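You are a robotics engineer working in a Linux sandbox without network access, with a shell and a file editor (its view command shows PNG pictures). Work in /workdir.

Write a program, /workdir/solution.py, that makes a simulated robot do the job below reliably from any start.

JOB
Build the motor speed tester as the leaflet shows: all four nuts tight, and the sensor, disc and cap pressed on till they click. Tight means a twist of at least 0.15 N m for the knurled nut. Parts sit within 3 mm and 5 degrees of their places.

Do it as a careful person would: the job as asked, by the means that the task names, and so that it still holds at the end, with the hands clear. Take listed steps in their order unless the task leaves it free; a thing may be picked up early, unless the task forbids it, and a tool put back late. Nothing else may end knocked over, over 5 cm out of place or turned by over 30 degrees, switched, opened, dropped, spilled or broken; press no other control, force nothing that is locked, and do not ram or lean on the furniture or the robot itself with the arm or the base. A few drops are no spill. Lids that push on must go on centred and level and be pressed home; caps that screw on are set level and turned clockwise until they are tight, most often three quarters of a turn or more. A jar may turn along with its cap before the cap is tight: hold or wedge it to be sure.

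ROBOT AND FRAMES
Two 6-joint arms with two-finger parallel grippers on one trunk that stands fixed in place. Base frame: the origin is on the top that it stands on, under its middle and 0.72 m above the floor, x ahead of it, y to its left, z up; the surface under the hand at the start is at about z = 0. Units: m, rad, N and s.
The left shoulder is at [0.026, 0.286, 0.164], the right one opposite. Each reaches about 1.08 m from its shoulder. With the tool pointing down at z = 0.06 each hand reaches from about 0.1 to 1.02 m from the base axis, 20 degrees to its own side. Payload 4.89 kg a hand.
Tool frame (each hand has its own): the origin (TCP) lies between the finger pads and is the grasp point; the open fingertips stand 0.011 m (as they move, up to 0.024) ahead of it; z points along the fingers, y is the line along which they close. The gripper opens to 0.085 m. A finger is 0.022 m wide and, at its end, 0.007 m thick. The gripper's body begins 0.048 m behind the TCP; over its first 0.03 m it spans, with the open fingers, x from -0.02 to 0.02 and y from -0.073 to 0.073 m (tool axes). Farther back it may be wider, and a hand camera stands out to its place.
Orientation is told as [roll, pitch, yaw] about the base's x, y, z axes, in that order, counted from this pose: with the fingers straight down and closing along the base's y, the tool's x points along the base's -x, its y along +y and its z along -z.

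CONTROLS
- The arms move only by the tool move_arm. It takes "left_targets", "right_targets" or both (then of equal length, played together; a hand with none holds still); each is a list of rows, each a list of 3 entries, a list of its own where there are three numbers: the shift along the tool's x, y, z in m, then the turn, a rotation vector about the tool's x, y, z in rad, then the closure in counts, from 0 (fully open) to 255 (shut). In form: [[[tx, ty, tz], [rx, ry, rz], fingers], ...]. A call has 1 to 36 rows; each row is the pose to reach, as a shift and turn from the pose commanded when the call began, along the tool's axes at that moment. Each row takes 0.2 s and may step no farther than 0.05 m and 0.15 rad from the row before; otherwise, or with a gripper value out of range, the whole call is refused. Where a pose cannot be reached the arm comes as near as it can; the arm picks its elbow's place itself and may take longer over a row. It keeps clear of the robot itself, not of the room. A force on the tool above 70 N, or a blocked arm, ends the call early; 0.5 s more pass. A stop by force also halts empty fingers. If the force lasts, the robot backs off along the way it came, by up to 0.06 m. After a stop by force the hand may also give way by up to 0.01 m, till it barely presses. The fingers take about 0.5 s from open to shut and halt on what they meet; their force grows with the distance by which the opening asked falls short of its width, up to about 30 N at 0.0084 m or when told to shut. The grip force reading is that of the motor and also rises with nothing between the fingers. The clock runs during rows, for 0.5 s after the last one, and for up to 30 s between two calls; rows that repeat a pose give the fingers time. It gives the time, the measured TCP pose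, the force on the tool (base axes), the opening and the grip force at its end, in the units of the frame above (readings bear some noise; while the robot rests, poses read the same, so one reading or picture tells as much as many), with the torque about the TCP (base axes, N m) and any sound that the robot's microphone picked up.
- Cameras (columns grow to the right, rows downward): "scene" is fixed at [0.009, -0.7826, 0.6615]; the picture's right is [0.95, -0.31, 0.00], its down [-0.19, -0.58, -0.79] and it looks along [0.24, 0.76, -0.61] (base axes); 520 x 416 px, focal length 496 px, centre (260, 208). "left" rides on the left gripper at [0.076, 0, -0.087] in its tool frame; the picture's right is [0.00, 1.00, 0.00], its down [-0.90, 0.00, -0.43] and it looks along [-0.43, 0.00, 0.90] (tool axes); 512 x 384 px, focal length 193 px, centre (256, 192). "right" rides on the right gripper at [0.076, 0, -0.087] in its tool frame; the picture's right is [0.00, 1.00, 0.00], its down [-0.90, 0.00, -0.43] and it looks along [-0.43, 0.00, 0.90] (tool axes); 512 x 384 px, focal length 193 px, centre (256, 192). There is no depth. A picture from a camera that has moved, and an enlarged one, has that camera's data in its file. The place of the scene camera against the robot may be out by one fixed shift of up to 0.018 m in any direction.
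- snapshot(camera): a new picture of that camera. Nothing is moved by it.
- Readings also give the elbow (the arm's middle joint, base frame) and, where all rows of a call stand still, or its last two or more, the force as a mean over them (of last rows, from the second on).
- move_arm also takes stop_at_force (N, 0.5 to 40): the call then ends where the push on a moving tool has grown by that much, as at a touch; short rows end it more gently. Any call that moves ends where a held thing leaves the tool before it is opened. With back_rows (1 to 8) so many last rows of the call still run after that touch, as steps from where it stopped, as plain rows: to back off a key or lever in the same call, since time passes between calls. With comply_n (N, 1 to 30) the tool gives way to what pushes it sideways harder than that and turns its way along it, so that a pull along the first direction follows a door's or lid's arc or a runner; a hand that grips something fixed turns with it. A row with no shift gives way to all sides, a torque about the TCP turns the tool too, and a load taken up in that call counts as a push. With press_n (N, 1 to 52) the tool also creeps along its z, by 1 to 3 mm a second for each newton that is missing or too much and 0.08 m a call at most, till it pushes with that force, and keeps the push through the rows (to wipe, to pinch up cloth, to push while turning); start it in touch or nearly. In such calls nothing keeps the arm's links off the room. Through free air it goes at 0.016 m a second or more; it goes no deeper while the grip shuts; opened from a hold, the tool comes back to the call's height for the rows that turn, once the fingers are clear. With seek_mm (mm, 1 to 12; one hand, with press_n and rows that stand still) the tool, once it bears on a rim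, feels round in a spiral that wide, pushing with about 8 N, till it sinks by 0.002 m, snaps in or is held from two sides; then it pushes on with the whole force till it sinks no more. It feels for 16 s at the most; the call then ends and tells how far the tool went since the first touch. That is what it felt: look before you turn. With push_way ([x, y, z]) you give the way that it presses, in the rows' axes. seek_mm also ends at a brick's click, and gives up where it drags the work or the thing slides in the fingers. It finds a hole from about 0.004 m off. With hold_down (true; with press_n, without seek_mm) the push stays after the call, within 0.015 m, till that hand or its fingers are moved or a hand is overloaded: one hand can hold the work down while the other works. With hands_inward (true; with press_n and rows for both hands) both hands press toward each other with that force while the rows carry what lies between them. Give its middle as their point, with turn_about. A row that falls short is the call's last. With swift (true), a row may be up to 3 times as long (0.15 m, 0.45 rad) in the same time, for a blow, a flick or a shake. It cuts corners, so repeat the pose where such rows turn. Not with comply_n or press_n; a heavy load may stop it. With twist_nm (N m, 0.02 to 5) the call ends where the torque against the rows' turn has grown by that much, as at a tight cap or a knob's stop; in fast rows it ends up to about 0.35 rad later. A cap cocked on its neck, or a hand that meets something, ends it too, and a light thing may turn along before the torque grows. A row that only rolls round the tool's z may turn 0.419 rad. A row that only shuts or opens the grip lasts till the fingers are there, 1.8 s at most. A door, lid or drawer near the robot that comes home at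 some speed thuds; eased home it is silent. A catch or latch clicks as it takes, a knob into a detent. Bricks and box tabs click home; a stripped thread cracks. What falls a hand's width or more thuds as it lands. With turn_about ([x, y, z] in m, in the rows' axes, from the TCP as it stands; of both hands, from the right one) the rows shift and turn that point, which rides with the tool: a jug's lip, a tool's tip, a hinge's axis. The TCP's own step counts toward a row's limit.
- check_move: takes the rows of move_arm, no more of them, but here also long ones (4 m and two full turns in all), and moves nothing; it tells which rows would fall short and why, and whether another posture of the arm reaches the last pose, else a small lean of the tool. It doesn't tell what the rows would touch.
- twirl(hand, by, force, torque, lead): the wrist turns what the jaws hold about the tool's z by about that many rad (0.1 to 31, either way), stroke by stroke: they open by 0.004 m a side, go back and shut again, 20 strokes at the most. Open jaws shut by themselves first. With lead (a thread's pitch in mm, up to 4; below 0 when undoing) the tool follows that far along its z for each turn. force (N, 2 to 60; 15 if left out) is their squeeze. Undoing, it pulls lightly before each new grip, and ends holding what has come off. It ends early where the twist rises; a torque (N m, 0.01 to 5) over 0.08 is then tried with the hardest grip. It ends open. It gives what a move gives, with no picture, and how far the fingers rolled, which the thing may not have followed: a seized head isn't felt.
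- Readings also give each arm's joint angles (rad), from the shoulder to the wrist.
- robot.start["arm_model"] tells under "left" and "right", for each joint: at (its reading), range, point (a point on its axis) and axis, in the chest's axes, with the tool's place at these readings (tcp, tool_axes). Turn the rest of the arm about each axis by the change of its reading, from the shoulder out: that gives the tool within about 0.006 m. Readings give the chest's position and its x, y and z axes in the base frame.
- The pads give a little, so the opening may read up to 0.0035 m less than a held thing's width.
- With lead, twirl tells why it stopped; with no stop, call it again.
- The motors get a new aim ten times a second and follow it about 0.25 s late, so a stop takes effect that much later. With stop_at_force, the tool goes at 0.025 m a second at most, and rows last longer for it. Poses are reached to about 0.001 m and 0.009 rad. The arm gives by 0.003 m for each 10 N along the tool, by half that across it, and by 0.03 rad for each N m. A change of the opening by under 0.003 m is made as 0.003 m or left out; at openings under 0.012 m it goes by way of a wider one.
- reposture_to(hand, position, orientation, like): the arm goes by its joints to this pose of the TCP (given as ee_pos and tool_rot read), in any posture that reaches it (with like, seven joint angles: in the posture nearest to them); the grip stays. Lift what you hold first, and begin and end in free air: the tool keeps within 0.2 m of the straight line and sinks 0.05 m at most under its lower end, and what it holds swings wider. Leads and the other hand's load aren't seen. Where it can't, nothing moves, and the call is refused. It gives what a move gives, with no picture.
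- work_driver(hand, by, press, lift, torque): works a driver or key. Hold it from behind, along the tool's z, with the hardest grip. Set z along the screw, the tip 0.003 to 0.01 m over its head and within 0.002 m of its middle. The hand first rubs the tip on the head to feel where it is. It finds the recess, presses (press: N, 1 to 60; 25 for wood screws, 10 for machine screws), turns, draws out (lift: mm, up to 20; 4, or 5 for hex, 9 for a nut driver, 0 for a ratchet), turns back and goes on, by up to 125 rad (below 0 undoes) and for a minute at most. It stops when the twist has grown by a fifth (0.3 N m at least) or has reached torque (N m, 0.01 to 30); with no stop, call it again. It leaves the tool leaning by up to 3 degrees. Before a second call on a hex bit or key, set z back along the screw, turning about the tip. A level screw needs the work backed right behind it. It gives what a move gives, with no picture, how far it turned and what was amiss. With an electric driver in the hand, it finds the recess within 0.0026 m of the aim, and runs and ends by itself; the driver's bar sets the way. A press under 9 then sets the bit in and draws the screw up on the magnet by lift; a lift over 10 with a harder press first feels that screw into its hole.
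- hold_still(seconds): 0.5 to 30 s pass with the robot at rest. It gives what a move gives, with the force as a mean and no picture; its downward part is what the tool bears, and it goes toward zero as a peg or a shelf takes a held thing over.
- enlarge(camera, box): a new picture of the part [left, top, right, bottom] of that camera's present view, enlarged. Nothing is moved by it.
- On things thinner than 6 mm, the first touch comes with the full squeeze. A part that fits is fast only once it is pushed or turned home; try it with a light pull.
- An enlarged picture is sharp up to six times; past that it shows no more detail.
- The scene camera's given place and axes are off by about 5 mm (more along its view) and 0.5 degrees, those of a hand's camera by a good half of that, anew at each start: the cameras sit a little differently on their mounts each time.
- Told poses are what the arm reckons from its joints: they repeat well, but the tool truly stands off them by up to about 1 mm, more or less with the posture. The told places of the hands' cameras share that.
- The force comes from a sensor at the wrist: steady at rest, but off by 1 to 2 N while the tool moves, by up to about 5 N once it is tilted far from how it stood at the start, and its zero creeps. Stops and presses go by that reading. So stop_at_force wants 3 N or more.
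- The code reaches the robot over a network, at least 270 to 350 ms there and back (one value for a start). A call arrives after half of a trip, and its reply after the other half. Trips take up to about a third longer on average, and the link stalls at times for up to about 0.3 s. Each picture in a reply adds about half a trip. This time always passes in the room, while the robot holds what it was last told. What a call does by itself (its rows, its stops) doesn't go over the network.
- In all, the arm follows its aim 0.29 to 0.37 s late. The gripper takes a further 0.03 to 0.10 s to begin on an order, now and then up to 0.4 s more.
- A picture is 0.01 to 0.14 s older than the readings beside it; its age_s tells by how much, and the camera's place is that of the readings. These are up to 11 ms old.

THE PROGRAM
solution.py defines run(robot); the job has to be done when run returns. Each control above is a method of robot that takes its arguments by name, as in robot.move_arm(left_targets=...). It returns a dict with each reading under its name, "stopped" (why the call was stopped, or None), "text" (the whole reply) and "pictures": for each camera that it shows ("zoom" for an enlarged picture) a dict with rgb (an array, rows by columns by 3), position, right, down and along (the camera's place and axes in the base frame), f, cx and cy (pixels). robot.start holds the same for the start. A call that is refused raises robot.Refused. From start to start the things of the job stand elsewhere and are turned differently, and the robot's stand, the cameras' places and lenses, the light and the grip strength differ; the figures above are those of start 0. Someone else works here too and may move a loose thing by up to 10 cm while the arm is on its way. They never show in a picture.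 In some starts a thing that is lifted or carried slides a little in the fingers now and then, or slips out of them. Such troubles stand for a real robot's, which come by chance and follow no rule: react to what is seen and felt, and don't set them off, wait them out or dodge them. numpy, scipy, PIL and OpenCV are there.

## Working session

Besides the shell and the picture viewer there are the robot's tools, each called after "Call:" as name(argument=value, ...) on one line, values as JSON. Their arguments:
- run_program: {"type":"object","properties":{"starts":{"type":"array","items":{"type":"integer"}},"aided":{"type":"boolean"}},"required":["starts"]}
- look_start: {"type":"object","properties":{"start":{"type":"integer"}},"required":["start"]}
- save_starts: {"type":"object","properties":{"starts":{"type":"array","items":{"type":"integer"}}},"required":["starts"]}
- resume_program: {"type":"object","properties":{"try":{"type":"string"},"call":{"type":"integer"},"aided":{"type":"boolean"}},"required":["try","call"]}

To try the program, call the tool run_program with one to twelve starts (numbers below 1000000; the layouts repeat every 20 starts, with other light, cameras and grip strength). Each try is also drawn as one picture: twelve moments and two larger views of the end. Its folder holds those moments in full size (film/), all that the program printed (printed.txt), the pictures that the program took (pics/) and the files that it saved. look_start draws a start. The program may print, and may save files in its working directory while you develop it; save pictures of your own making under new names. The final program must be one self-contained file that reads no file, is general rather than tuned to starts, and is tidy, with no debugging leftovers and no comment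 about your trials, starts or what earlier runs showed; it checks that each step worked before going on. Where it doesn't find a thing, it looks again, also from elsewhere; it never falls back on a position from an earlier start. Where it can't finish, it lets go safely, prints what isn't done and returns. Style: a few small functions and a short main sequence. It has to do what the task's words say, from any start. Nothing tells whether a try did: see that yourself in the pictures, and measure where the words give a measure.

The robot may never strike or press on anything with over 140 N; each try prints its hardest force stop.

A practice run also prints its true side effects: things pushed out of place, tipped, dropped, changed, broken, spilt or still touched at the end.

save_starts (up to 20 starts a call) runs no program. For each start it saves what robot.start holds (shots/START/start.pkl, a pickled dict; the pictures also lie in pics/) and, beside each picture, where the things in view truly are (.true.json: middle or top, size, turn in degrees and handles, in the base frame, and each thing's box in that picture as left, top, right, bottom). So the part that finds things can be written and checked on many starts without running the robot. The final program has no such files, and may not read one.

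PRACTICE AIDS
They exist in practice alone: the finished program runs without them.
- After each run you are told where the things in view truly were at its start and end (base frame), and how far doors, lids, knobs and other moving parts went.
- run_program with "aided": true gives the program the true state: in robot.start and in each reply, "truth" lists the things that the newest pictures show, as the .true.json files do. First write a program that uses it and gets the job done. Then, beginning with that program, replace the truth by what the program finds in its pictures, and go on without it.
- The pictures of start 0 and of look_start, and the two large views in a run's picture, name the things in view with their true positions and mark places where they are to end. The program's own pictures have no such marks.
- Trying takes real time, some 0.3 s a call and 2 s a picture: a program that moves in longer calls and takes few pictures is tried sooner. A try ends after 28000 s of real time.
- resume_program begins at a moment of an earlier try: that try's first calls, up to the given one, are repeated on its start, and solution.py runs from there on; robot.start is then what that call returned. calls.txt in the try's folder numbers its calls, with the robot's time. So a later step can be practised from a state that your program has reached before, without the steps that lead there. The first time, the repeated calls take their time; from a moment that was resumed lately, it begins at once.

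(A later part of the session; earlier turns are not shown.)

Call:
run_program(starts=[274,270,279,265,261,276,273,263,266,271])

```text
start 274: the program crashed; ended at 123 s after 49 calls; force stops 0; side effects: none; picture: runs/039_start274/film.png
truly, at the start (base frame, m): steel base middle [0.353, 0.487, 0.06], turned 87.0 degrees; square post middle [0.394, 0.741, 0.053], turned -109.0 degrees; square post middle [0.435, 0.727, 0.053], turned -109.0 degrees; square post middle [0.379, 0.7, 0.053], turned -109.0 degrees; square post middle [0.421, 0.685, 0.053], turned -109.0 degrees; top plate middle [0.465, 0.516, 0.02], turned -87.0 degrees; test motor middle [0.31, 0.202, 0.059], turned 175.0 degrees; speed sensor middle [0.13, 0.311, 0.01], turned -84.0 degrees; striped disc middle [0.284, 0.302, 0.009], turned -98.0 degrees; shaft cap middle [0.377, 0.237, 0.01], turned -87.0 degrees; knurled nut middle [0.243, 0.487, 0.007], turned 48.0 degrees; knurled nut middle [0.327, 0.732, 0.007], turned 62.0 degrees; knurled nut middle [0.568, 0.807, 0.007], turned 62.0 degrees; knurled nut middle [0.211, 0.555, 0.007], turned 33.0 degrees; orange banana plug middle [0.279, 0.935, 0.006], turned -90.0 degrees; orange banana plug middle [0.279, 0.905, 0.006], turned -90.0 degrees
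truly, at the end (base frame, m): steel base middle [0.353, 0.487, 0.06], turned 87.0 degrees; square post middle [0.394, 0.741, 0.053], turned -109.0 degrees; square post middle [0.435, 0.727, 0.053], turned -109.0 degrees; square post middle [0.379, 0.7, 0.053], turned -109.0 degrees; square post middle [0.421, 0.685, 0.053], turned -109.0 degrees; top plate middle [0.465, 0.516, 0.02], turned -87.0 degrees; striped disc middle [0.284, 0.302, 0.009], turned -98.0 degrees; shaft cap middle [0.377, 0.237, 0.01], turned -87.0 degrees; knurled nut middle [0.268, 0.62, 0.007], turned 139.0 degrees; knurled nut middle [0.327, 0.732, 0.007], turned 62.0 degrees; knurled nut middle [0.568, 0.807, 0.007], turned 62.0 degrees; knurled nut middle [0.211, 0.555, 0.007], turned 33.0 degrees; peg board middle [0.407, 0.713, 0.013], turned -109.0 degrees; plate rest middle [0.465, 0.516, 0.006], turned -87.0 degrees; orange banana plug middle [0.279, 0.905, 0.006], turned -90.0 degrees; orange banana plug middle [0.279, 0.935, 0.006], turned -90.0 degrees
Traceback (most recent call last):
  File "solution.py", line 1800, in run
    with suppress(_Stop): _run(_R[0])
                          ~~~~^^^^^^^
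  File "solution.py", line 1820, in _run
    fetch(b,step,False)
    ~~~~~^^^^^^^^^^^^^^
  File "solution.py", line 1487, in fetch
    return pick(bench, part, grip)
  File "solution.py", line 1257, in pick
    if not arm.straight(up, stop_at_force=15):
           ~~~~~~~~~~~~^^^^^^^^^^^^^^^^^^^^^^
  File "solution.py", line 810, in straight
    return self.follow(path, **options)
           ~~~~~~~~~~~^^^^^^^^^^^^^^^^^
  File "solution.py", line 797, in follow
    if not self.hear(reply, None if reply["stopped"] else part[-1]):
           ~~~~~~~~~^^^^^^^^^^^^^^^^^^^^^^^^^^^^^^^^^^^^^^^^^^^^^^^
  File "solution.py", line 780, in hear
    raise Failed("the part slipped out of the fingers")
<run_path>.Failed: the part slipped out of the fingers

start 270: the program ran to its end; ended at 399 s after 151 calls; force stops 0; side effects: none; picture: runs/039_start270/film.png
truly, at the start (base frame, m): steel base middle [0.316, 0.502, 0.06], turned 51.0 degrees; square post middle [0.352, 0.698, 0.053], turned -100.0 degrees; square post middle [0.395, 0.69, 0.053], turned -100.0 degrees; square post middle [0.344, 0.655, 0.053], turned -100.0 degrees; square post middle [0.387, 0.647, 0.053], turned -100.0 degrees; top plate middle [0.471, 0.444, 0.02], turned -91.0 degrees; test motor middle [0.234, 0.337, 0.059], turned 102.0 degrees; speed sensor middle [0.33, 0.205, 0.01], turned 88.0 degrees; striped disc middle [0.436, 0.257, 0.009], turned -15.0 degrees; knurled nut middle [0.22, 0.709, 0.007], turned -135.0 degrees; knurled nut middle [0.493, 0.673, 0.007], turned -6.0 degrees; knurled nut middle [0.227, 0.817, 0.007], turned 132.0 degrees; knurled nut middle [0.17, 0.515, 0.007], turned 180.0 degrees; fuse middle [0.491, 0.092, 0.016], turned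 -90.0 degrees; fuse middle [0.455, 0.092, 0.016], turned -90.0 degrees; control board leaflet middle [0.626, -0.09, 0.133], turned -90.0 degrees
truly, at the end (base frame, m): steel base middle [0.359, 0.482, 0.06], turned 83.0 degrees; square post middle [0.352, 0.698, 0.053], turned -100.0 degrees; square post middle [0.395, 0.69, 0.053], turned -100.0 degrees; square post middle [0.344, 0.655, 0.053], turned -100.0 degrees; square post middle [0.387, 0.647, 0.053], turned -100.0 degrees; top plate middle [0.471, 0.444, 0.02], turned -91.0 degrees; test motor middle [0.329, 0.295, 0.059], turned -150.0 degrees; striped disc middle [0.436, 0.257, 0.009], turned -15.0 degrees; knurled nut middle [0.15, 0.699, 0.007], turned -174.0 degrees; knurled nut middle [0.493, 0.673, 0.007], turned -6.0 degrees; knurled nut middle [0.227, 0.817, 0.007], turned 132.0 degrees; knurled nut middle [0.17, 0.515, 0.007], turned 180.0 degrees; peg board middle [0.37, 0.673, 0.013], turned -100.0 degrees; orange banana plug middle [0.279, 0.905, 0.006], turned -90.0 degrees; orange banana plug middle [0.279, 0.935, 0.006], turned -90.0 degrees; green banana plug middle [0.279, 0.969, 0.006], turned -90.0 degrees
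dropped nut [-0.015  0.647  0.035]
ERR row 21 steps farther than a row can; nothing moved
FETCHED <nut [150.1, 699.9, 0.0] yaw-30.1 tilt0.0 s1.00>

start 279: the program crashed; ended at 124 s after 50 calls; force stops 0; side effects: none; picture: runs/039_start279/film.png
truly, at the start (base frame, m): steel base middle [0.341, 0.613, 0.06], turned -100.0 degrees; square post middle [0.368, 0.86, 0.053], turned -120.0 degrees; square post middle [0.406, 0.838, 0.053], turned -120.0 degrees; square post middle [0.346, 0.821, 0.053], turned -120.0 degrees; square post middle [0.384, 0.8, 0.053], turned -120.0 degrees; top plate middle [0.469, 0.609, 0.02], turned -90.0 degrees; test motor middle [0.23, 0.389, 0.059], turned -152.0 degrees; speed sensor middle [0.321, 0.424, 0.01], turned -177.0 degrees; striped disc middle [0.406, 0.411, 0.009], turned 166.0 degrees; shaft cap middle [0.365, 0.313, 0.01], turned -84.0 degrees; knurled nut middle [0.275, 0.749, 0.007], turned 166.0 degrees; knurled nut middle [0.232, 0.803, 0.007], turned -16.0 degrees; knurled nut middle [0.235, 0.651, 0.007], turned -18.0 degrees; knurled nut middle [0.191, 0.507, 0.007], turned 109.0 degrees; control board leaflet middle [0.626, 0.01, 0.133], turned -90.0 degrees; fuse middle [0.491, 0.192, 0.016], turned -90.0 degrees
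truly, at the end (base frame, m): steel base middle [0.341, 0.613, 0.06], turned -100.0 degrees; square post middle [0.368, 0.86, 0.053], turned -120.0 degrees; square post middle [0.406, 0.838, 0.053], turned -120.0 degrees; square post middle [0.346, 0.821, 0.053], turned -120.0 degrees; square post middle [0.384, 0.8, 0.053], turned -120.0 degrees; top plate middle [0.469, 0.609, 0.02], turned -90.0 degrees; test motor middle [0.48, 0.335, 0.059], turned -90.0 degrees; speed sensor middle [0.321, 0.424, 0.01], turned -177.0 degrees; striped disc middle [0.406, 0.411, 0.009], turned 166.0 degrees; shaft cap middle [0.365, 0.313, 0.01], turned -84.0 degrees; knurled nut middle [0.275, 0.749, 0.007], turned 166.0 degrees; knurled nut middle [0.232, 0.803, 0.007], turned -16.0 degrees; knurled nut middle [0.235, 0.651, 0.007], turned -18.0 degrees; knurled nut middle [0.191, 0.507, 0.007], turned 109.0 degrees; relay middle [0.419, 0.238, 0.013], turned -90.0 degrees; motor driver middle [0.367, 0.238, 0.012], turned -90.0 degrees
Traceback (most recent call last):
  File "solution.py", line 1800, in run
    with suppress(_Stop): _run(_R[0])
                          ~~~~^^^^^^^
  File "solution.py", line 1820, in _run
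    fetch(b,step,False)
    ~~~~~^^^^^^^^^^^^^^
  File "solution.py", line 1486, in fetch
    if easiest_seat(bench, step, grip.pose, grip.width) is not None:
       ~~~~~~~~~~~~^^^^^^^^^^^^^^^^^^^^^^^^^^^^^^^^^^^^
  File "solution.py", line 1474, in easiest_seat
    options = [(strain(bench, seat @ hand, width + 0.008), seat) for seat in seats(bench, step)]
                                                                             ~~~~~^^^^^^^^^^^^^
  File "solution.py", line 1459, in seats
    host = next(thing for thing in bench.tester if thing.shape is step.host)
StopIteration

start 265: the program ran to its end; ended at 339 s after 126 calls; force stops 0; side effects: none; picture: runs/039_start265/film.png
truly, at the start (base frame, m): steel base middle [0.331, 0.467, 0.06], turned -96.0 degrees; square post middle [0.373, 0.762, 0.053], turned -108.0 degrees; square post middle [0.415, 0.748, 0.053], turned -108.0 degrees; square post middle [0.36, 0.72, 0.053], turned -108.0 degrees; square post middle [0.402, 0.706, 0.053], turned -108.0 degrees; top plate middle [0.461, 0.528, 0.019], turned 90.0 degrees; test motor middle [0.477, 0.275, 0.059], turned -148.0 degrees; speed sensor middle [0.172, 0.385, 0.01], turned 153.0 degrees; striped disc middle [0.368, 0.253, 0.009], turned 84.0 degrees; shaft cap middle [0.19, 0.316, 0.01], turned -67.0 degrees; knurled nut middle [0.173, 0.584, 0.007], turned -107.0 degrees; knurled nut middle [0.451, 0.648, 0.007], turned -157.0 degrees; knurled nut middle [0.297, 0.632, 0.007], turned 56.0 degrees; knurled nut middle [0.245, 0.601, 0.007], turned 38.0 degrees; relay middle [0.367, 0.084, 0.013], turned -90.0 degrees; fuse middle [0.455, 0.092, 0.016], turned -90.0 degrees
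truly, at the end (base frame, m): steel base middle [0.345, 0.465, 0.06], turned -87.0 degrees; square post middle [0.373, 0.762, 0.053], turned -108.0 degrees; square post middle [0.415, 0.748, 0.053], turned -108.0 degrees; square post middle [0.36, 0.72, 0.053], turned -108.0 degrees; square post middle [0.402, 0.706, 0.053], turned -108.0 degrees; top plate middle [0.461, 0.528, 0.019], turned 90.0 degrees; test motor middle [0.477, 0.275, 0.059], turned -148.0 degrees; speed sensor middle [0.172, 0.385, 0.01], turned 153.0 degrees; shaft cap middle [0.19, 0.316, 0.01], turned -67.0 degrees; knurled nut middle [0.173, 0.584, 0.007], turned -107.0 degrees; knurled nut middle [0.15, 0.695, 0.007], turned 177.0 degrees; knurled nut middle [0.297, 0.632, 0.007], turned 56.0 degrees; knurled nut middle [0.245, 0.601, 0.007], turned 38.0 degrees; peg board middle [0.387, 0.734, 0.013], turned -108.0 degrees; orange banana plug middle [0.279, 0.935, 0.006], turned -90.0 degrees; green banana plug middle [0.279, 0.969, 0.006], turned -90.0 degrees
dropped nut [-0.015  0.647  0.035]
FETCHED <nut [149.3, 694.6, 0.0] yaw-29.8 tilt0.0 s0.96>

start 261: the program ran to its end; ended at 339 s after 129 calls; force stops 0; side effects: none; picture: runs/039_start261/film.png
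truly, at the start (base frame, m): steel base middle [0.265, 0.457, 0.06], turned -16.0 degrees; square post middle [0.383, 0.703, 0.053], turned -121.0 degrees; square post middle [0.42, 0.68, 0.053], turned -121.0 degrees; square post middle [0.36, 0.665, 0.053], turned -121.0 degrees; square post middle [0.397, 0.642, 0.053], turned -121.0 degrees; top plate middle [0.474, 0.412, 0.019], turned 87.0 degrees; test motor middle [0.315, 0.205, 0.059], turned -12.0 degrees; speed sensor middle [0.261, 0.275, 0.01], turned 178.0 degrees; striped disc middle [0.349, 0.309, 0.009], turned -91.0 degrees; shaft cap middle [0.387, 0.209, 0.01], turned -166.0 degrees; knurled nut middle [0.19, 0.669, 0.007], turned -8.0 degrees; knurled nut middle [0.215, 0.766, 0.007], turned 110.0 degrees; knurled nut middle [0.218, 0.602, 0.007], turned 34.0 degrees; knurled nut middle [0.309, 0.564, 0.007], turned -15.0 degrees; fuse middle [0.491, 0.092, 0.016], turned -90.0 degrees; fuse middle [0.455, 0.092, 0.016], turned -90.0 degrees
truly, at the end (base frame, m): steel base middle [0.318, 0.513, 0.06], turned -72.0 degrees; square post middle [0.383, 0.703, 0.053], turned -121.0 degrees; square post middle [0.42, 0.68, 0.053], turned -121.0 degrees; square post middle [0.36, 0.665, 0.053], turned -121.0 degrees; square post middle [0.397, 0.642, 0.053], turned -121.0 degrees; top plate middle [0.474, 0.412, 0.019], turned 87.0 degrees; test motor middle [0.315, 0.205, 0.059], turned -12.0 degrees; striped disc middle [0.349, 0.309, 0.009], turned -91.0 degrees; shaft cap middle [0.387, 0.209, 0.01], turned -166.0 degrees; knurled nut middle [0.15, 0.729, 0.007], turned 63.0 degrees; knurled nut middle [0.215, 0.766, 0.007], turned 110.0 degrees; knurled nut middle [0.218, 0.602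, 0.007], turned 34.0 degrees; knurled nut middle [0.39, 0.564, 0.007], turned 15.0 degrees; orange banana plug middle [0.279, 0.935, 0.006], turned -90.0 degrees; peg board middle [0.39, 0.673, 0.013], turned -121.0 degrees; green banana plug middle [0.279, 0.969, 0.006], turned -90.0 degrees
dropped nut [0.031 0.734 0.035]
FETCHED <nut [31.4, 735.4, 0.0] yaw0.0 tilt0.0 s0.89>

start 276: the program crashed; ended at 114 s after 42 calls; force stops 0; side effects: none; picture: runs/039_start276/film.png
truly, at the start (base frame, m): steel base middle [0.228, -0.086, 0.06], turned 72.0 degrees; square post middle [0.303, 0.117, 0.053], turned -102.0 degrees; square post middle [0.346, 0.107, 0.053], turned -102.0 degrees; square post middle [0.294, 0.074, 0.053], turned -102.0 degrees; square post middle [0.337, 0.064, 0.053], turned -102.0 degrees; top plate middle [0.365, -0.1, 0.02], turned -86.0 degrees; test motor middle [0.374, -0.403, 0.059], turned 120.0 degrees; speed sensor middle [0.529, -0.33, 0.01], turned -68.0 degrees; striped disc middle [0.274, -0.286, 0.009], turned -167.0 degrees; shaft cap middle [0.157, -0.243, 0.01], turned -32.0 degrees; knurled nut middle [0.104, -0.022, 0.007], turned -65.0 degrees; knurled nut middle [0.334, 0.196, 0.007], turned 72.0 degrees; knurled nut middle [0.085, -0.103, 0.007], turned 72.0 degrees; knurled nut middle [0.144, 0.076, 0.007], turned -140.0 degrees; speed tester leaflet middle [0.534, -0.067, 0.133], turned -90.0 degrees; fuse middle [0.391, -0.508, 0.016], turned -90.0 degrees
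truly, at the end (base frame, m): steel base middle [0.228, -0.086, 0.06], turned 72.0 degrees; square post middle [0.303, 0.117, 0.053], turned -102.0 degrees; square post middle [0.346, 0.107, 0.053], turned -102.0 degrees; square post middle [0.294, 0.074, 0.053], turned -102.0 degrees; square post middle [0.337, 0.064, 0.053], turned -102.0 degrees; top plate middle [0.365, -0.1, 0.02], turned -86.0 degrees; test motor middle [0.374, -0.403, 0.059], turned 120.0 degrees; striped disc middle [0.274, -0.286, 0.009], turned -167.0 degrees; shaft cap middle [0.376, -0.27, 0.01], turned -151.0 degrees; knurled nut middle [0.104, -0.022, 0.007], turned -65.0 degrees; knurled nut middle [0.334, 0.196, 0.007], turned 72.0 degrees; knurled nut middle [0.085, -0.103, 0.007], turned 72.0 degrees; knurled nut middle [0.144, 0.076, 0.007], turned -140.0 degrees; speed tester leaflet middle [0.534, -0.067, 0.133], turned -90.0 degrees; plate rest middle [0.365, -0.1, 0.006], turned -86.0 degrees; relay middle [0.319, -0.462, 0.013], turned -90.0 degrees
Traceback (most recent call last):
  File "solution.py", line 1800, in run
    with suppress(_Stop): _run(_R[0])
                          ~~~~^^^^^^^
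  File "solution.py", line 1820, in _run
    fetch(b,step,False)
    ~~~~~^^^^^^^^^^^^^^
  File "solution.py", line 1486, in fetch
    if easiest_seat(bench, step, grip.pose, grip.width) is not None:
       ~~~~~~~~~~~~^^^^^^^^^^^^^^^^^^^^^^^^^^^^^^^^^^^^
  File "solution.py", line 1474, in easiest_seat
    options = [(strain(bench, seat @ hand, width + 0.008), seat) for seat in seats(bench, step)]
                                                                             ~~~~~^^^^^^^^^^^^^
  File "solution.py", line 1459, in seats
    host = next(thing for thing in bench.tester if thing.shape is step.host)
StopIteration

start 273: the program crashed; ended at 79 s after 28 calls; force stops 0; side effects: none; picture: runs/039_start273/film.png
truly, at the start (base frame, m): steel base middle [0.328, -0.113, 0.06], turned -108.0 degrees; square post middle [0.428, 0.092, 0.053], turned -82.0 degrees; square post middle [0.471, 0.099, 0.053], turned -82.0 degrees; square post middle [0.434, 0.049, 0.053], turned -82.0 degrees; square post middle [0.478, 0.055, 0.053], turned -82.0 degrees; top plate middle [0.458, -0.113, 0.02], turned -94.0 degrees; test motor middle [0.478, -0.255, 0.059], turned -2.0 degrees; speed sensor middle [0.538, -0.374, 0.01], turned -138.0 degrees; striped disc middle [0.337, -0.336, 0.009], turned 129.0 degrees; shaft cap middle [0.457, -0.394, 0.01], turned -158.0 degrees; knurled nut middle [0.398, 0.177, 0.007], turned 7.0 degrees; knurled nut middle [0.301, 0.062, 0.007], turned -118.0 degrees; knurled nut middle [0.291, 0.115, 0.007], turned 25.0 degrees; knurled nut middle [0.34, 0.176, 0.007], turned 11.0 degrees; control board leaflet middle [0.626, -0.69, 0.133], turned -90.0 degrees; speed tester leaflet middle [0.626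, -0.1, 0.133], turned -90.0 degrees
truly, at the end (base frame, m): steel base middle [0.328, -0.113, 0.06], turned -108.0 degrees; square post middle [0.428, 0.092, 0.053], turned -82.0 degrees; square post middle [0.471, 0.099, 0.053], turned -82.0 degrees; square post middle [0.434, 0.049, 0.053], turned -82.0 degrees; square post middle [0.478, 0.055, 0.053], turned -82.0 degrees; top plate middle [0.458, -0.113, 0.02], turned -94.0 degrees; test motor middle [0.478, -0.255, 0.059], turned -2.0 degrees; speed sensor middle [0.538, -0.374, 0.01], turned -138.0 degrees; striped disc middle [0.337, -0.336, 0.009], turned 129.0 degrees; shaft cap middle [0.457, -0.394, 0.01], turned -158.0 degrees; knurled nut middle [0.398, 0.177, 0.007], turned 7.0 degrees; knurled nut middle [0.301, 0.062, 0.007], turned -118.0 degrees; knurled nut middle [0.291, 0.115, 0.007], turned 25.0 degrees; knurled nut middle [0.34, 0.176, 0.007], turned 11.0 degrees; fuse middle [0.491, -0.508, 0.016], turned -90.0 degrees; relay middle [0.419, -0.462, 0.013], turned -90.0 degrees
Traceback (most recent call last):
  File "solution.py", line 1800, in run
    with suppress(_Stop): _run(_R[0])
                          ~~~~^^^^^^^
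  File "solution.py", line 1820, in _run
    fetch(b,step,False)
    ~~~~~^^^^^^^^^^^^^^
  File "solution.py", line 1486, in fetch
    if easiest_seat(bench, step, grip.pose, grip.width) is not None:
       ~~~~~~~~~~~~^^^^^^^^^^^^^^^^^^^^^^^^^^^^^^^^^^^^
  File "solution.py", line 1474, in easiest_seat
    options = [(strain(bench, seat @ hand, width + 0.008), seat) for seat in seats(bench, step)]
                                                                             ~~~~~^^^^^^^^^^^^^
  File "solution.py", line 1459, in seats
    host = next(thing for thing in bench.tester if thing.shape is step.host)
StopIteration

start 263: the program crashed; ended at 80 s after 28 calls; force stops 0; side effects: none; picture: runs/039_start263/film.png
truly, at the start (base frame, m): steel base middle [0.219, -0.085, 0.06], turned -77.0 degrees; square post middle [0.373, -0.02, 0.053], turned -72.0 degrees; square post middle [0.414, -0.006, 0.053], turned -72.0 degrees; square post middle [0.386, -0.061, 0.053], turned -72.0 degrees; square post middle [0.428, -0.048, 0.053], turned -72.0 degrees; top plate middle [0.479, -0.197, 0.02], turned -90.0 degrees; test motor middle [0.363, -0.485, 0.059], turned -174.0 degrees; speed sensor middle [0.223, -0.48, 0.01], turned 178.0 degrees; striped disc middle [0.36, -0.352, 0.009], turned 49.0 degrees; shaft cap middle [0.491, -0.426, 0.01], turned 139.0 degrees; knurled nut middle [0.351, -0.191, 0.007], turned -63.0 degrees; knurled nut middle [0.294, -0.234, 0.007], turned -11.0 degrees; knurled nut middle [0.272, 0.093, 0.007], turned -161.0 degrees; knurled nut middle [0.463, 0.098, 0.007], turned 17.0 degrees; fuse middle [0.491, -0.608, 0.016], turned -90.0 degrees; fuse middle [0.455, -0.608, 0.016], turned -90.0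 degrees
truly, at the end (base frame, m): steel base middle [0.219, -0.085, 0.06], turned -77.0 degrees; square post middle [0.373, -0.02, 0.053], turned -72.0 degrees; square post middle [0.414, -0.006, 0.053], turned -72.0 degrees; square post middle [0.386, -0.061, 0.053], turned -72.0 degrees; square post middle [0.428, -0.048, 0.053], turned -72.0 degrees; top plate middle [0.479, -0.197, 0.02], turned -90.0 degrees; test motor middle [0.363, -0.485, 0.059], turned -174.0 degrees; speed sensor middle [0.223, -0.48, 0.01], turned 178.0 degrees; striped disc middle [0.36, -0.352, 0.009], turned 49.0 degrees; shaft cap middle [0.491, -0.426, 0.01], turned 139.0 degrees; knurled nut middle [0.351, -0.191, 0.007], turned -63.0 degrees; knurled nut middle [0.294, -0.234, 0.007], turned -11.0 degrees; knurled nut middle [0.272, 0.093, 0.007], turned -161.0 degrees; knurled nut middle [0.463, 0.098, 0.007], turned 17.0 degrees; relay middle [0.419, -0.562, 0.013], turned -90.0 degrees; fuse middle [0.491, -0.608, 0.016], turned -90.0 degrees
Traceback (most recent call last):
  File "solution.py", line 1800, in run
    with suppress(_Stop): _run(_R[0])
                          ~~~~^^^^^^^
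  File "solution.py", line 1820, in _run
    fetch(b,step,False)
    ~~~~~^^^^^^^^^^^^^^
  File "solution.py", line 1486, in fetch
    if easiest_seat(bench, step, grip.pose, grip.width) is not None:
       ~~~~~~~~~~~~^^^^^^^^^^^^^^^^^^^^^^^^^^^^^^^^^^^^
  File "solution.py", line 1474, in easiest_seat
    options = [(strain(bench, seat @ hand, width + 0.008), seat) for seat in seats(bench, step)]
                                                                             ~~~~~^^^^^^^^^^^^^
  File "solution.py", line 1459, in seats
    host = next(thing for thing in bench.tester if thing.shape is step.host)
StopIteration

start 266: the program crashed; ended at 182 s after 67 calls; force stops 0; side effects: none; picture: runs/039_start266/film.png
truly, at the start (base frame, m): steel base middle [0.296, 0.517, 0.06], turned -84.0 degrees; square post middle [0.38, 0.755, 0.053], turned -97.0 degrees; square post middle [0.423, 0.749, 0.053], turned -97.0 degrees; square post middle [0.374, 0.712, 0.053], turned -97.0 degrees; square post middle [0.418, 0.706, 0.053], turned -97.0 degrees; top plate middle [0.142, 0.728, 0.008], turned 102.0 degrees; test motor middle [0.379, 0.325, 0.059], turned 82.0 degrees; speed sensor middle [0.168, 0.311, 0.01], turned 68.0 degrees; striped disc middle [0.27, 0.312, 0.009], turned -89.0 degrees; shaft cap middle [0.199, 0.415, 0.01], turned 96.0 degrees; knurled nut middle [0.311, 0.847, 0.007], turned -35.0 degrees; knurled nut middle [0.369, 0.837, 0.007], turned -90.0 degrees; knurled nut middle [0.421, 0.642, 0.007], turned -138.0 degrees; knurled nut middle [0.321, 0.708, 0.007], turned 135.0 degrees; control board leaflet middle [0.576, -0.04, 0.133], turned -90.0 degrees; orange banana plug middle [0.229, 0.955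, 0.006], turned -90.0 degrees
truly, at the end (base frame, m): steel base middle [0.316, 0.522, 0.06], turned -69.0 degrees; square post middle [0.38, 0.755, 0.053], turned -97.0 degrees; square post middle [0.423, 0.749, 0.053], turned -97.0 degrees; square post middle [0.374, 0.712, 0.053], turned -97.0 degrees; square post middle [0.418, 0.706, 0.053], turned -97.0 degrees; top plate middle [0.142, 0.728, 0.008], turned 102.0 degrees; test motor middle [0.379, 0.325, 0.059], turned 82.0 degrees; speed sensor middle [0.168, 0.311, 0.01], turned 68.0 degrees; striped disc middle [0.27, 0.312, 0.009], turned -89.0 degrees; shaft cap middle [0.421, 0.405, 0.01], turned 67.0 degrees; knurled nut middle [0.311, 0.847, 0.007], turned -35.0 degrees; knurled nut middle [0.369, 0.837, 0.007], turned -90.0 degrees; knurled nut middle [0.421, 0.642, 0.007], turned -138.0 degrees; knurled nut middle [0.321, 0.708, 0.007], turned 135.0 degrees; speed tester leaflet middle [0.569, 0.582, 0.133], turned -90.0 degrees; plate rest middle [0.42, 0.55, 0.006], turned -90.0 degrees
Traceback (most recent call last):
  File "solution.py", line 1800, in run
    with suppress(_Stop): _run(_R[0])
                          ~~~~^^^^^^^
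  File "solution.py", line 1820, in _run
    fetch(b,step,False)
    ~~~~~^^^^^^^^^^^^^^
  File "solution.py", line 1486, in fetch
    if easiest_seat(bench, step, grip.pose, grip.width) is not None:
       ~~~~~~~~~~~~^^^^^^^^^^^^^^^^^^^^^^^^^^^^^^^^^^^^
  File "solution.py", line 1474, in easiest_seat
    options = [(strain(bench, seat @ hand, width + 0.008), seat) for seat in seats(bench, step)]
                                                                             ~~~~~^^^^^^^^^^^^^
  File "solution.py", line 1459, in seats
    host = next(thing for thing in bench.tester if thing.shape is step.host)
StopIteration

start 271: the program crashed; ended at 106 s after 42 calls; force stops 0; side effects: ts nut0 is still touched; picture: runs/039_start271/film.png
truly, at the start (base frame, m): steel base middle [0.19, -0.117, 0.06], turned -2.0 degrees; square post middle [0.413, 0.107, 0.053], turned -90.0 degrees; square post middle [0.457, 0.107, 0.053], turned -90.0 degrees; square post middle [0.413, 0.063, 0.053], turned -90.0 degrees; square post middle [0.457, 0.063, 0.053], turned -90.0 degrees; top plate middle [0.411, -0.071, 0.015], turned 81.0 degrees; test motor middle [0.477, -0.27, 0.059], turned 11.0 degrees; speed sensor middle [0.367, -0.287, 0.01], turned 68.0 degrees; striped disc middle [0.266, -0.27, 0.009], turned -10.0 degrees; shaft cap middle [0.564, -0.368, 0.01], turned -116.0 degrees; knurled nut middle [0.292, -0.014, 0.007], turned -35.0 degrees; knurled nut middle [0.312, 0.177, 0.007], turned -31.0 degrees; knurled nut middle [0.225, 0.014, 0.007], turned 149.0 degrees; speed tester leaflet middle [0.633, -0.085, 0.133], turned -89.0 degrees; peg board middle [0.435, 0.085, 0.013], turned -90.0 degrees; relay middle [0.419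, -0.462, 0.013], turned -90.0 degrees
truly, at the end (base frame, m): steel base middle [0.19, -0.117, 0.06], turned -2.0 degrees; square post middle [0.413, 0.107, 0.053], turned -90.0 degrees; square post middle [0.457, 0.107, 0.053], turned -90.0 degrees; square post middle [0.413, 0.063, 0.053], turned -90.0 degrees; square post middle [0.457, 0.063, 0.053], turned -90.0 degrees; top plate middle [0.411, -0.071, 0.015], turned 81.0 degrees; test motor middle [0.477, -0.27, 0.059], turned 11.0 degrees; speed sensor middle [0.367, -0.287, 0.01], turned 68.0 degrees; striped disc middle [0.266, -0.27, 0.009], turned -10.0 degrees; shaft cap middle [0.564, -0.368, 0.01], turned -116.0 degrees; knurled nut middle [0.175, 0.206, 0.092], turned -109.0 degrees; knurled nut middle [0.292, -0.014, 0.007], turned -35.0 degrees; knurled nut middle [0.312, 0.177, 0.007], turned -31.0 degrees; knurled nut middle [0.225, 0.014, 0.007], turned 149.0 degrees; orange banana plug middle [0.279, 0.305, 0.006], turned -90.0 degrees; orange banana plug middle [0.279, 0.335, 0.006], turned -90.0 degrees
Traceback (most recent call last):
  File "solution.py", line 1800, in run
    with suppress(_Stop): _run(_R[0])
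                          ~~~~^^^^^^^
  File "solution.py", line 1826, in _run
    b.go(H); robot.note('DROPPED',step.shape.name,H[:3,3],tilt_of(H)); print('dropped',step.shape.name,H[:3,3].round(3)); let_go(b)
    ~~~~^^^
  File "solution.py", line 905, in go
    raise OutOfReach("there is no clear way for the hand")
<run_path>.OutOfReach: there is no clear way for the hand
```

```bash
cd /workdir && ls && cat build.sh && grep -n "EXC" -B25 -A12 runs/039_start270/log.txt | cut -c1-220 | head -90
```

```text
ba.py
build.sh
cal27.pkl
cal7.pkl
dat.py
dev.py
e1.py
e2.py
ed.py
final_034.py
final_036.py
fl.py
grid.py
lean.py
lg.py
lib.py
lib0.py
main.py
map.py
metro.py
mkres.py
mont.py
ng.py
o1.txt
o2.txt
ortho0.py
pics
rec.pkl
runs
see.py
see2.py
shots
side.py
solution.py
src
src_v0
src_v1
src_v10
src_v11
src_v2
src_v3
src_v4
src_v5
src_v6
src_v7
src_v8
src_v9
start0
t1.py
t10.py
t11.py
t12.py
t13.py
t14.py
t15.py
t16.py
t2.py
t20.py
t21.py
t22.py
t23.py
t24.py
t25.py
t26.py
t27.py
t28.py
t29.py
t3.py
t30.py
t31.py
t32.py
t33.py
t34.py
t35.py
t36.py
t37.py
t4.py
t40.py
t41.py
t42.py
t43.py
t44.py
t45.py
t46.py
t47.py
t48.py
t5.py
t50.py
t51.py
t52.py
t53.py
t54.py
t55.py
t56.py
t57.py
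t58.py
t59.py
t6.py
t60.py
t61.py
t62.py
t63.py
t64.py
t65.py
t66.py
t67.py
t68.py
t69.py
t7.py
t70.py
t71.py
t72.py
t73.py
t74.py
t75.py
t76.py
t77.py
t78.py
t79.py
t8.py
t80.py
t81.py
t82.py
t83.py
t84.py
t85.py
t86.py
t87.py
t88.py
t89.py
t9.py
t90.py
t91.py
t92.py
t93.py
t94.py
t95.py
t96.py
tab.py
tab2.py
unused.py
x_att.py
x_drag.py
x_drop.py
x_fall.py
x_fall2.py
x_key.py
x_reach.py
x_res.py
x_servo.py
x_strip.py
x_trunk.py
x_under.py
#!/bin/sh
# [STOP=k] ./build.sh [final | RUN CALL (embed that state for resume_program)] ; STOP=k ends before step k
cd /workdir
if [ "$1" = final ]; then cat src/*.py | grep -v 'robot.note(' > solution.py; else cat src/*.py dev.py > solution.py; fi
if [ -n "$2" ]; then echo "_RESUME=($2,'$(base64 -w0 runs/$1/state_$2.z)')" >> solution.py; fi
if [ -n "$STOP" ]; then echo "_STOP=$STOP" >> solution.py; fi
if [ -n "$EXTRA" ]; then cat $EXTRA >> solution.py; fi
python3 -c "import solution"
142-    time: 202.1 | ee_pos: [0.2202, 0.709, 0.0734] | tool_rot: [-0.005, 0.0, 1.567] | force: [0.6, 0.1, 0.2] | wrist_torque: [-0.02, 0.12, 0.02] | opening: 0.036 | grip_force: 0.2 | left joints allow a turn about the 
143-[76] enlarge {'camera': 'left', 'box': [208, 164, 293, 228]} <grasp/spot/look> cpu=56 rss=265
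144-## M grasp [76] <nut [219.8, 709.3, 0.0] yaw0.0 tilt0.0 s1.00> d [-0.3, 0.3, 0.0] [0.0, 0.0, 0.0]
145-[77] move_arm {'left_targets': '2 rows last [-0.0003, 0.0003, 0.0101] [-0.0, 0.0, -0.0] 147'} <pick/grasp/straight> cpu=56 rss=265
146-    time: 204.2 | ee_pos: [0.2203, 0.7089, 0.063] | tool_rot: [-0.005, 0.0, 1.567] | force: [-0.5, 0.1, 0.1] | wrist_torque: [-0.01, -0.06, 0.01] | opening: 0.036 | grip_force: 0.1 | left joints allow a turn about th
147-[78] move_arm {'left_targets': '2 rows last [-0.0001, 0.0001, 0.035] [-0.001, -0.0, -0.0] 147', 'stop_at_force': 6} <pick/grasp/straight> cpu=56 rss=265
148-    time: 206.9 | ee_pos: [0.2203, 0.7095, 0.0277] | tool_rot: [-0.005, 0.0, 1.567] | force: [0.2, -0.4, 0.0] | wrist_torque: [0.04, 0.04, 0.01] | opening: 0.036 | grip_force: 0.0 | left joints allow a turn about the
149-[79] move_arm {'left_targets': '2 rows last [-0.0, 0.0, -0.0] [0.0, 0.0, -0.0] 255'} <pick/grasp/set_fingers> cpu=56 rss=265
150-    time: 208.5 | ee_pos: [0.2202, 0.7094, 0.0277] | tool_rot: [0.0, 0.002, 1.572] | force: [0.6, 0.3, -0.2] | mean force: [0.67, 0.02, -0.17] | wrist_torque: [-0.05, 0.1, 0.01] | opening: 0.0212 | grip_force: 43.8 |
151-[80] move_arm {'left_targets': '2 rows last [0.0, -0.0, -0.025] [0.0, -0.0, 0.0] 255', 'stop_at_force': 15} <fetch/pick/straight> cpu=56 rss=265
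152-    time: 210.8 | ee_pos: [0.2199, 0.7092, 0.0527] | tool_rot: [0.0, 0.003, 1.572] | force: [0.3, 0.6, -0.8] | wrist_torque: [-0.09, 0.05, 0.0] | opening: 0.0212 | grip_force: 44.0 | left joints allow a turn about th
153-[81] move_arm {'left_targets': '3 rows last [-0.0, -0.0, -0.06] [0.0, -0.0, 0.0] 255'} <fetch/pick/straight> cpu=56 rss=265
154-    time: 212.4 | ee_pos: [0.2199, 0.7091, 0.1129] | tool_rot: [0.0, 0.003, 1.572] | force: [0.4, 0.4, -0.7] | wrist_torque: [-0.08, 0.06, -0.01] | opening: 0.0212 | grip_force: 43.5 | left joints allow a turn about 
155-[82] move_arm {'left_targets': '18 rows last [0.0624, 0.2348, 0.0777] [0.466, 0.923, -0.855] 255'} <_run/go/travel> cpu=56 rss=265
156-    time: 217.4 | ee_pos: [-0.015, 0.6467, 0.0348] | tool_rot: [0.002, 0.998, 2.508] | force: [-0.6, -1.2, 0.0] | wrist_torque: [0.22, 0.0, 0.16] | opening: 0.0212 | grip_force: 43.5 | left joints allow a turn about 
157-## DROPPED nut [-0.0148, 0.6469, 0.035] 0.9999999999999999
158-[83] move_arm {'left_targets': '2 rows last [-0.0, 0.0, -0.0] [-0.0, 0.0, 0.0] 167'} <_run/let_go/set_fingers> cpu=56 rss=265
159-    time: 219.0 | ee_pos: [-0.0149, 0.6467, 0.0349] | tool_rot: [0.002, 0.998, 2.506] | force: [-0.9, -1.3, 0.0] | mean force: [-0.67, -1.23, 0.12] | wrist_torque: [0.2, -0.06, 0.19] | opening: 0.0292 | grip_force: 0
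160-[84] move_arm {'left_targets': '4 rows last [-0.0, -0.0, -0.12] [0.0, 0.0, 0.0] 167', 'stop_at_force': 20} <_run/let_go/straight> cpu=56 rss=265
161-    time: 225.1 | ee_pos: [-0.0958, 0.7066, 0.0996] | tool_rot: [0.002, 1.0, 2.508] | force: [-0.5, -1.4, -0.3] | wrist_torque: [0.19, -0.06, 0.16] | opening: 0.0292 | grip_force: 0.2 | left joints allow a turn about
162-[85] move_arm {'left_targets': '2 rows last [0.0, 0.0, 0.0] [0.0, -0.0, -0.0] 143'} <back_off/let_go/set_fingers> cpu=56 rss=265
163-    time: 226.7 | ee_pos: [-0.0957, 0.7067, 0.0996] | tool_rot: [0.002, 1.0, 2.506] | force: [-0.3, -1.2, -0.2] | mean force: [-0.49, -1.31, -0.22] | wrist_torque: [0.19, -0.03, 0.13] | opening: 0.0373 | grip_force: 
164-[86] move_arm {'left_targets': '5 rows last [-0.0, 0.0, -0.12] [0.0, 0.0, 0.0] 143', 'stop_at_force': 20} <back_off/let_go/straight> cpu=56 rss=265
165-    time: 232.8 | ee_pos: [-0.1768, 0.7665, 0.1649] | tool_rot: [0.002, 1.0, 2.508] | force: [-0.5, -0.6, -0.7] | wrist_torque: [0.11, -0.1, 0.08] | opening: 0.0373 | grip_force: 0.1 | left joints allow a turn about 
166-[87] move_arm {'left_targets': '31 rows last [0.4739, 0.1193, 0.5227] [-0.889, -0.508, 1.75] 143'} <look_round/go/travel> cpu=57 rss=265
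167:   EXC row 21 steps farther than a row can; nothing moved
168-[88] move_arm {'left_targets': '2 rows last [-0.0, 0.0, -0.0] [-0.0, -0.0, -0.0] 119'} <back_off/let_go/set_fingers> cpu=57 rss=265
169-    time: 235.4 | ee_pos: [-0.1768, 0.7665, 0.1649] | tool_rot: [0.002, 1.0, 2.508] | force: [-0.5, -0.4, -0.4] | mean force: [-0.4, -0.62, -0.49] | wrist_torque: [0.11, -0.07, 0.06] | opening: 0.0452 | grip_force: 0
170-[89] move_arm {'left_targets': '4 rows last [0.0, 0.0, -0.12] [0.0, -0.0, -0.0] 119', 'stop_at_force': 20} <back_off/let_go/straight> cpu=57 rss=265
171-    time: 241.5 | ee_pos: [-0.2586, 0.826, 0.2299] | tool_rot: [0.002, 1.0, 2.508] | force: [-0.3, -1.3, 0.7] | wrist_torque: [0.25, 0.05, 0.13] | opening: 0.0452 | grip_force: 0.0 | left joints allow a turn about th
172-[90] move_arm {'left_targets': '31 rows last [0.4739, 0.1187, 0.6424] [-0.883, -0.508, 1.745] 119'} <look_round/go/travel> cpu=57 rss=265
173-    time: 249.3 | ee_pos: [0.313, 0.2592, 0.2805] | tool_rot: [-0.143, 0.033, 0.573] | force: [0.0, 0.0, -0.4] | wrist_torque: [-0.01, 0.01, 0.0] | opening: 0.0452 | grip_force: 0.1 | left joints allow a turn about t
174-[91] move_arm {'left_targets': '6 rows last [0.0257, -0.0678, 0.0103] [-0.198, 0.181, 0.563] 119'} <look_round/go/travel> cpu=57 rss=265
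175-    time: 251.6 | ee_pos: [0.3288, 0.1868, 0.2806] | tool_rot: [0.002, 0.18, 0.002] | force: [-0.5, -0.2, 0.1] | wrist_torque: [-0.01, -0.05, -0.01] | opening: 0.0452 | grip_force: 0.0 | left joints allow a turn abou
176-[92] snapshot {'camera': 'left'} <take_stock/look_round/look> cpu=57 rss=265
177-[93] move_arm {'left_targets': '7 rows last [-0.1968, 0.0002, -0.0359] [0.0, 0.0, -0.0] 119'} <look_round/go/travel> cpu=59 rss=265
178-    time: 255.7 | ee_pos: [0.5288, 0.1873, 0.2805] | tool_rot: [0.002, 0.18, 0.004] | force: [0.2, -0.1, -0.9] | wrist_torque: [-0.02, 0.06, -0.01] | opening: 0.0452 | grip_force: 0.0 | left joints allow a turn about
179-[94] snapshot {'camera': 'left'} <take_stock/look_round/look> cpu=59 rss=265
```

```bash
cd /workdir && cat src/d_arm.py
```

```text
# ---------------------------------------------------------------- the arm

FULL_OPENING = 0.085
TO_TOOL = np.array([-1, 1, -1, -1, 1, -1])
JITTER = np.diag([0.0003] * 3 + [0.003] * 3) ** 2


class Arm:
    """One arm, moved to absolute poses of its hand."""

    def __init__(self, robot, side):
        self.robot, self.side = robot, side
        self.sign = 1 if side == "right" else -1
        self.shoulder = np.add(robot.start["chest position"],
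                               robot.start["arm_model"][side]["point"][0])
        self.reply, self.sounds, self.opening = robot.start, [], FULL_OPENING
        self.aim, self.doubt = self.hand, JITTER

    def read(self, name):
        return self.reply[f"{self.side}_{name}"]

    @property
    def hand(self):
        return pose(*self.read("ee_pos"), *self.read("tool_rot")[::-1])

    def posture(self, H):
        """The arm's heading, wrist roll, upper arm's lean and last joints; None out of reach."""
        wrist = moved(H, [0, 0, 0.242]) - self.shoulder
        if np.hypot(*wrist[:2]) < 0.15:
            return None
        heading = (np.arctan2(wrist[1], wrist[0])
                   - self.sign * np.arcsin(0.134 / np.hypot(*wrist[:2])))
        across = np.array([-np.sin(heading), np.cos(heading), 0])
        ahead = np.cross(across, H[:3, 2])
        ahead /= np.linalg.norm(ahead)
        roll = np.arctan2(-ahead @ H[:3, 1], ahead @ H[:3, 0])
        fold = wrist - 0.1 * ahead - 0.134 * self.sign * across
        span = np.linalg.norm(fold)
        if not 0.15 < span < 0.8:
            return None
        lean = (np.arctan2(fold @ np.cross(across, [0, 0, 1]), fold[2])
                - np.arccos((0.425 ** 2 + span ** 2 - 0.392 ** 2) / (2 * 0.425 * span)))
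        elbow, cap = moved(pose(yaw=heading, pitch=lean), [0, 0, 0.425]), fold - 0.04 * self.sign * across
        return heading, roll, lean, self.shoulder + [elbow, cap, wrist - 0.1 * ahead, wrist]

    def body(self, H):
        """The arm's foot, its shoulder, which swings low over the table, and its upper arm."""
        heading, _, lean, _ = self.posture(H)
        joint = pose(*self.shoulder, heading)
        return [Thing(COLUMN, pose(*self.shoulder[:2])),
                Thing(HOUSING, joint @ pose(roll=-self.sign * PI / 2)),
                Thing(UPPER_ARM, joint @ pose(y=0.134 * self.sign, pitch=lean))]

    def reaches(self, H):
        """Whether the arm takes this pose without meeting a stop, the table or itself."""
        posture = self.posture(H)
        return (posture is not None and abs(posture[1]) < 2.8 and posture[2] > -0.88
                and posture[3][:, 2].min() > 0.08
                and all(Thing(gripper(40), H).gap(link) > margin
                        for link, margin in zip(self.body(H), (0.015, 0.022, 0.022))))

    def stays_clear(self, H, things):
        """Whether the forearm and the wrist keep off all these things."""
        joints = self.posture(H)[3]
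        points = np.linspace(joints[:-1], joints[1:], 6).reshape(-1, 3)
        margins = [(thing, 0.02 if thing.shape is TRUNK else 0.075) for thing in things
                   if thing.pose[2, 3] + thing.shape.height > points[:, 2].min() - 0.08]
        return all(thing.shape.distance(moved(inv(thing.pose), points)).min() > margin
                   for thing, margin in margins)

    def swings_clear(self, H, things):
        """Whether the shoulder passes all these things as the arm swings outward to H."""
        for thing in things:
            if apart(thing.pose, pose(*self.shoulder)) < 0.22 + thing.shape.radius:
                x, y, z = (moved(thing.pose, thing.shape.skin) - [*self.shoulder[:2], 0]).T
                radius = np.maximum(np.hypot(x, y), 0.07)
                limits = self.sign * np.arctan2(y, x) - np.arccos(0.07 / radius)
                if np.any((radius < 0.215) & (z > 0.085) & (limits > self.sign * self.posture(H)[0])):
                    return False
        return True

    def route(self, A, B):
        """Poses from A to B: straight, but wide of the shoulder and of the wrist's stop."""
        def spell(H):
            x, y, z = H[:3, 3] - self.shoulder
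            heading, roll, *_ = self.posture(H) or (np.arctan2(y, x), 0)
            yaw = heading + roll + wrap(yaw_of(H) - heading - roll)
            lean = Rotation.from_matrix((H @ pose(yaw=-yaw))[:3, :3]).as_rotvec()
            return np.r_[x, y, z, lean, yaw]

        line = np.linspace(spell(A), spell(B), 400)
        radius = np.hypot(line[:, 0], line[:, 1])
        wide = np.minimum(np.linspace(radius[0], radius[-1], 400), 0.3)
        line[:, :2] *= np.maximum(1, wide / radius)[:, None]
        steps = np.diff(line, axis=0)
        cost = np.maximum(np.linalg.norm(steps[:, :3], axis=1) / 0.044,
                          np.linalg.norm(steps[:, 3:], axis=1) / 0.13).cumsum()
        marks = np.linspace(0, cost[-1], int(cost[-1]) + 2)[1:]
        return [pose(*self.shoulder) @ nudge(p) @ pose(yaw=p[6])
                for p in line[1 + np.searchsorted(cost, marks)]]

    def rows(self, path):
        closure = int(round(255 * (1 - self.opening / FULL_OPENING)))
        steps = [step_to(self.aim, H) * TO_TOOL for H in path]
        return {f"{self.side}_targets": [[list(s[:3]), list(s[3:]), closure] for s in steps]}

    def hear(self, reply, wanted=None):
        """Take in a reply, and reckon from it the pose that the arm now aims at."""
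        self.reply = reply
        self.sounds += re.findall("heard: (.*)", reply["text"])
        if "left the tool" in (reply["stopped"] or ""):
            self.aim, self.doubt = self.hand, JITTER
            raise Failed("the part slipped out of the fingers")
        if wanted is None or np.any(abs(step_to(wanted, self.hand)) > [0.003] * 3 + [0.03] * 3):
            self.aim, self.doubt = self.hand, JITTER
            return False
        back = inv(wanted) @ self.aim
        carry = np.kron(np.eye(2), back[:3, :3])
        carry[:3, 3:] = np.cross(back[:3, 3], back[:3, :3], axis=0)
        doubt = carry @ self.doubt @ carry.T + 0.01 * JITTER
        gain = doubt @ inv(doubt + JITTER)
        self.aim, self.doubt = wanted @ nudge(gain @ step_to(wanted, self.hand)), doubt - gain @ doubt
        return True

    def follow(self, path, **options):
        """Play a path; tell whether it ran to its end."""
        while path:
            part, path = path[:30], path[30:]
            reply = self.robot.move_arm(**self.rows(part + part[-1:]), **options)
            if not self.hear(reply, None if reply["stopped"] else part[-1]):
                return False
        return True

    def press(self, force, **options):
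        """Push down with this force."""
        down = list(-self.aim[2, :3] * TO_TOOL[:3])
        self.hear(self.robot.move_arm(**self.rows([self.aim] * 4), press_n=force, push_way=down, **options))

    def straight(self, H, row=0.04, **options):
        step = step_to(self.aim, H)
        count = int(max(np.linalg.norm(step[:3]) / row, np.linalg.norm(step[3:]) / 0.135)) + 1
        path = [self.aim @ nudge(step * k / count) for k in range(1, count + 1)]
        return self.follow(path, **options)

    def set_fingers(self, opening):
        self.opening = min(opening, FULL_OPENING)
        self.follow([self.aim])

    def drawn_in(self, H):
        """The pose, brought toward the arm's axis if it lies just out of reach."""
        nearer = (pose(*(self.shoulder - H[:3, 3])[:2] * share) @ H for share in np.arange(0, 0.12, 0.01))
        return next((P for P in nearer if self.posture(P)), H)

    def way(self, H, height, wide=0.0):
        """The poses up to the given height, along it no nearer the arm's axis than wide, and down to H."""
        def outward(P):
            line = P[:2, 3] - self.shoulder[:2]
            return pose(*line * max(0, wide / np.hypot(*line) - 1)) @ P

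        top = max(height, H[2, 3])
        A, B = (self.drawn_in(raised(P, max(0, top - P[2, 3]))) for P in (self.aim, H))
        return [[P for ends in zip(leg, leg[1:]) if abs(step_to(*ends)).max() > 1e-4
                 for P in self.route(*ends)]
                for leg in ([self.aim, A], [A, outward(A), outward(B), B], [B, H])]

    def travel(self, path):
        if not self.follow(path) and (self.reply["stopped"] or apart(self.aim, path[-1]) > 0.03):
            raise Failed("the arm did not get there")

    def stand_aside(self):
        """Draw the hand in and swing it out to the arm's own side."""
        rest = pose(*self.shoulder[:2], 0.35, -1.4 * self.sign) @ pose(0.485 - 0.065 * self.sign)
        if apart(self.aim, rest) > 0.02:
            line = self.aim[:2, 3] - self.shoulder[:2]
            for H in pose(*self.shoulder[:2] + 0.42 * line / np.hypot(*line), 0.35), rest:
                self.travel(sum(self.way(H, 0.35), []))
```

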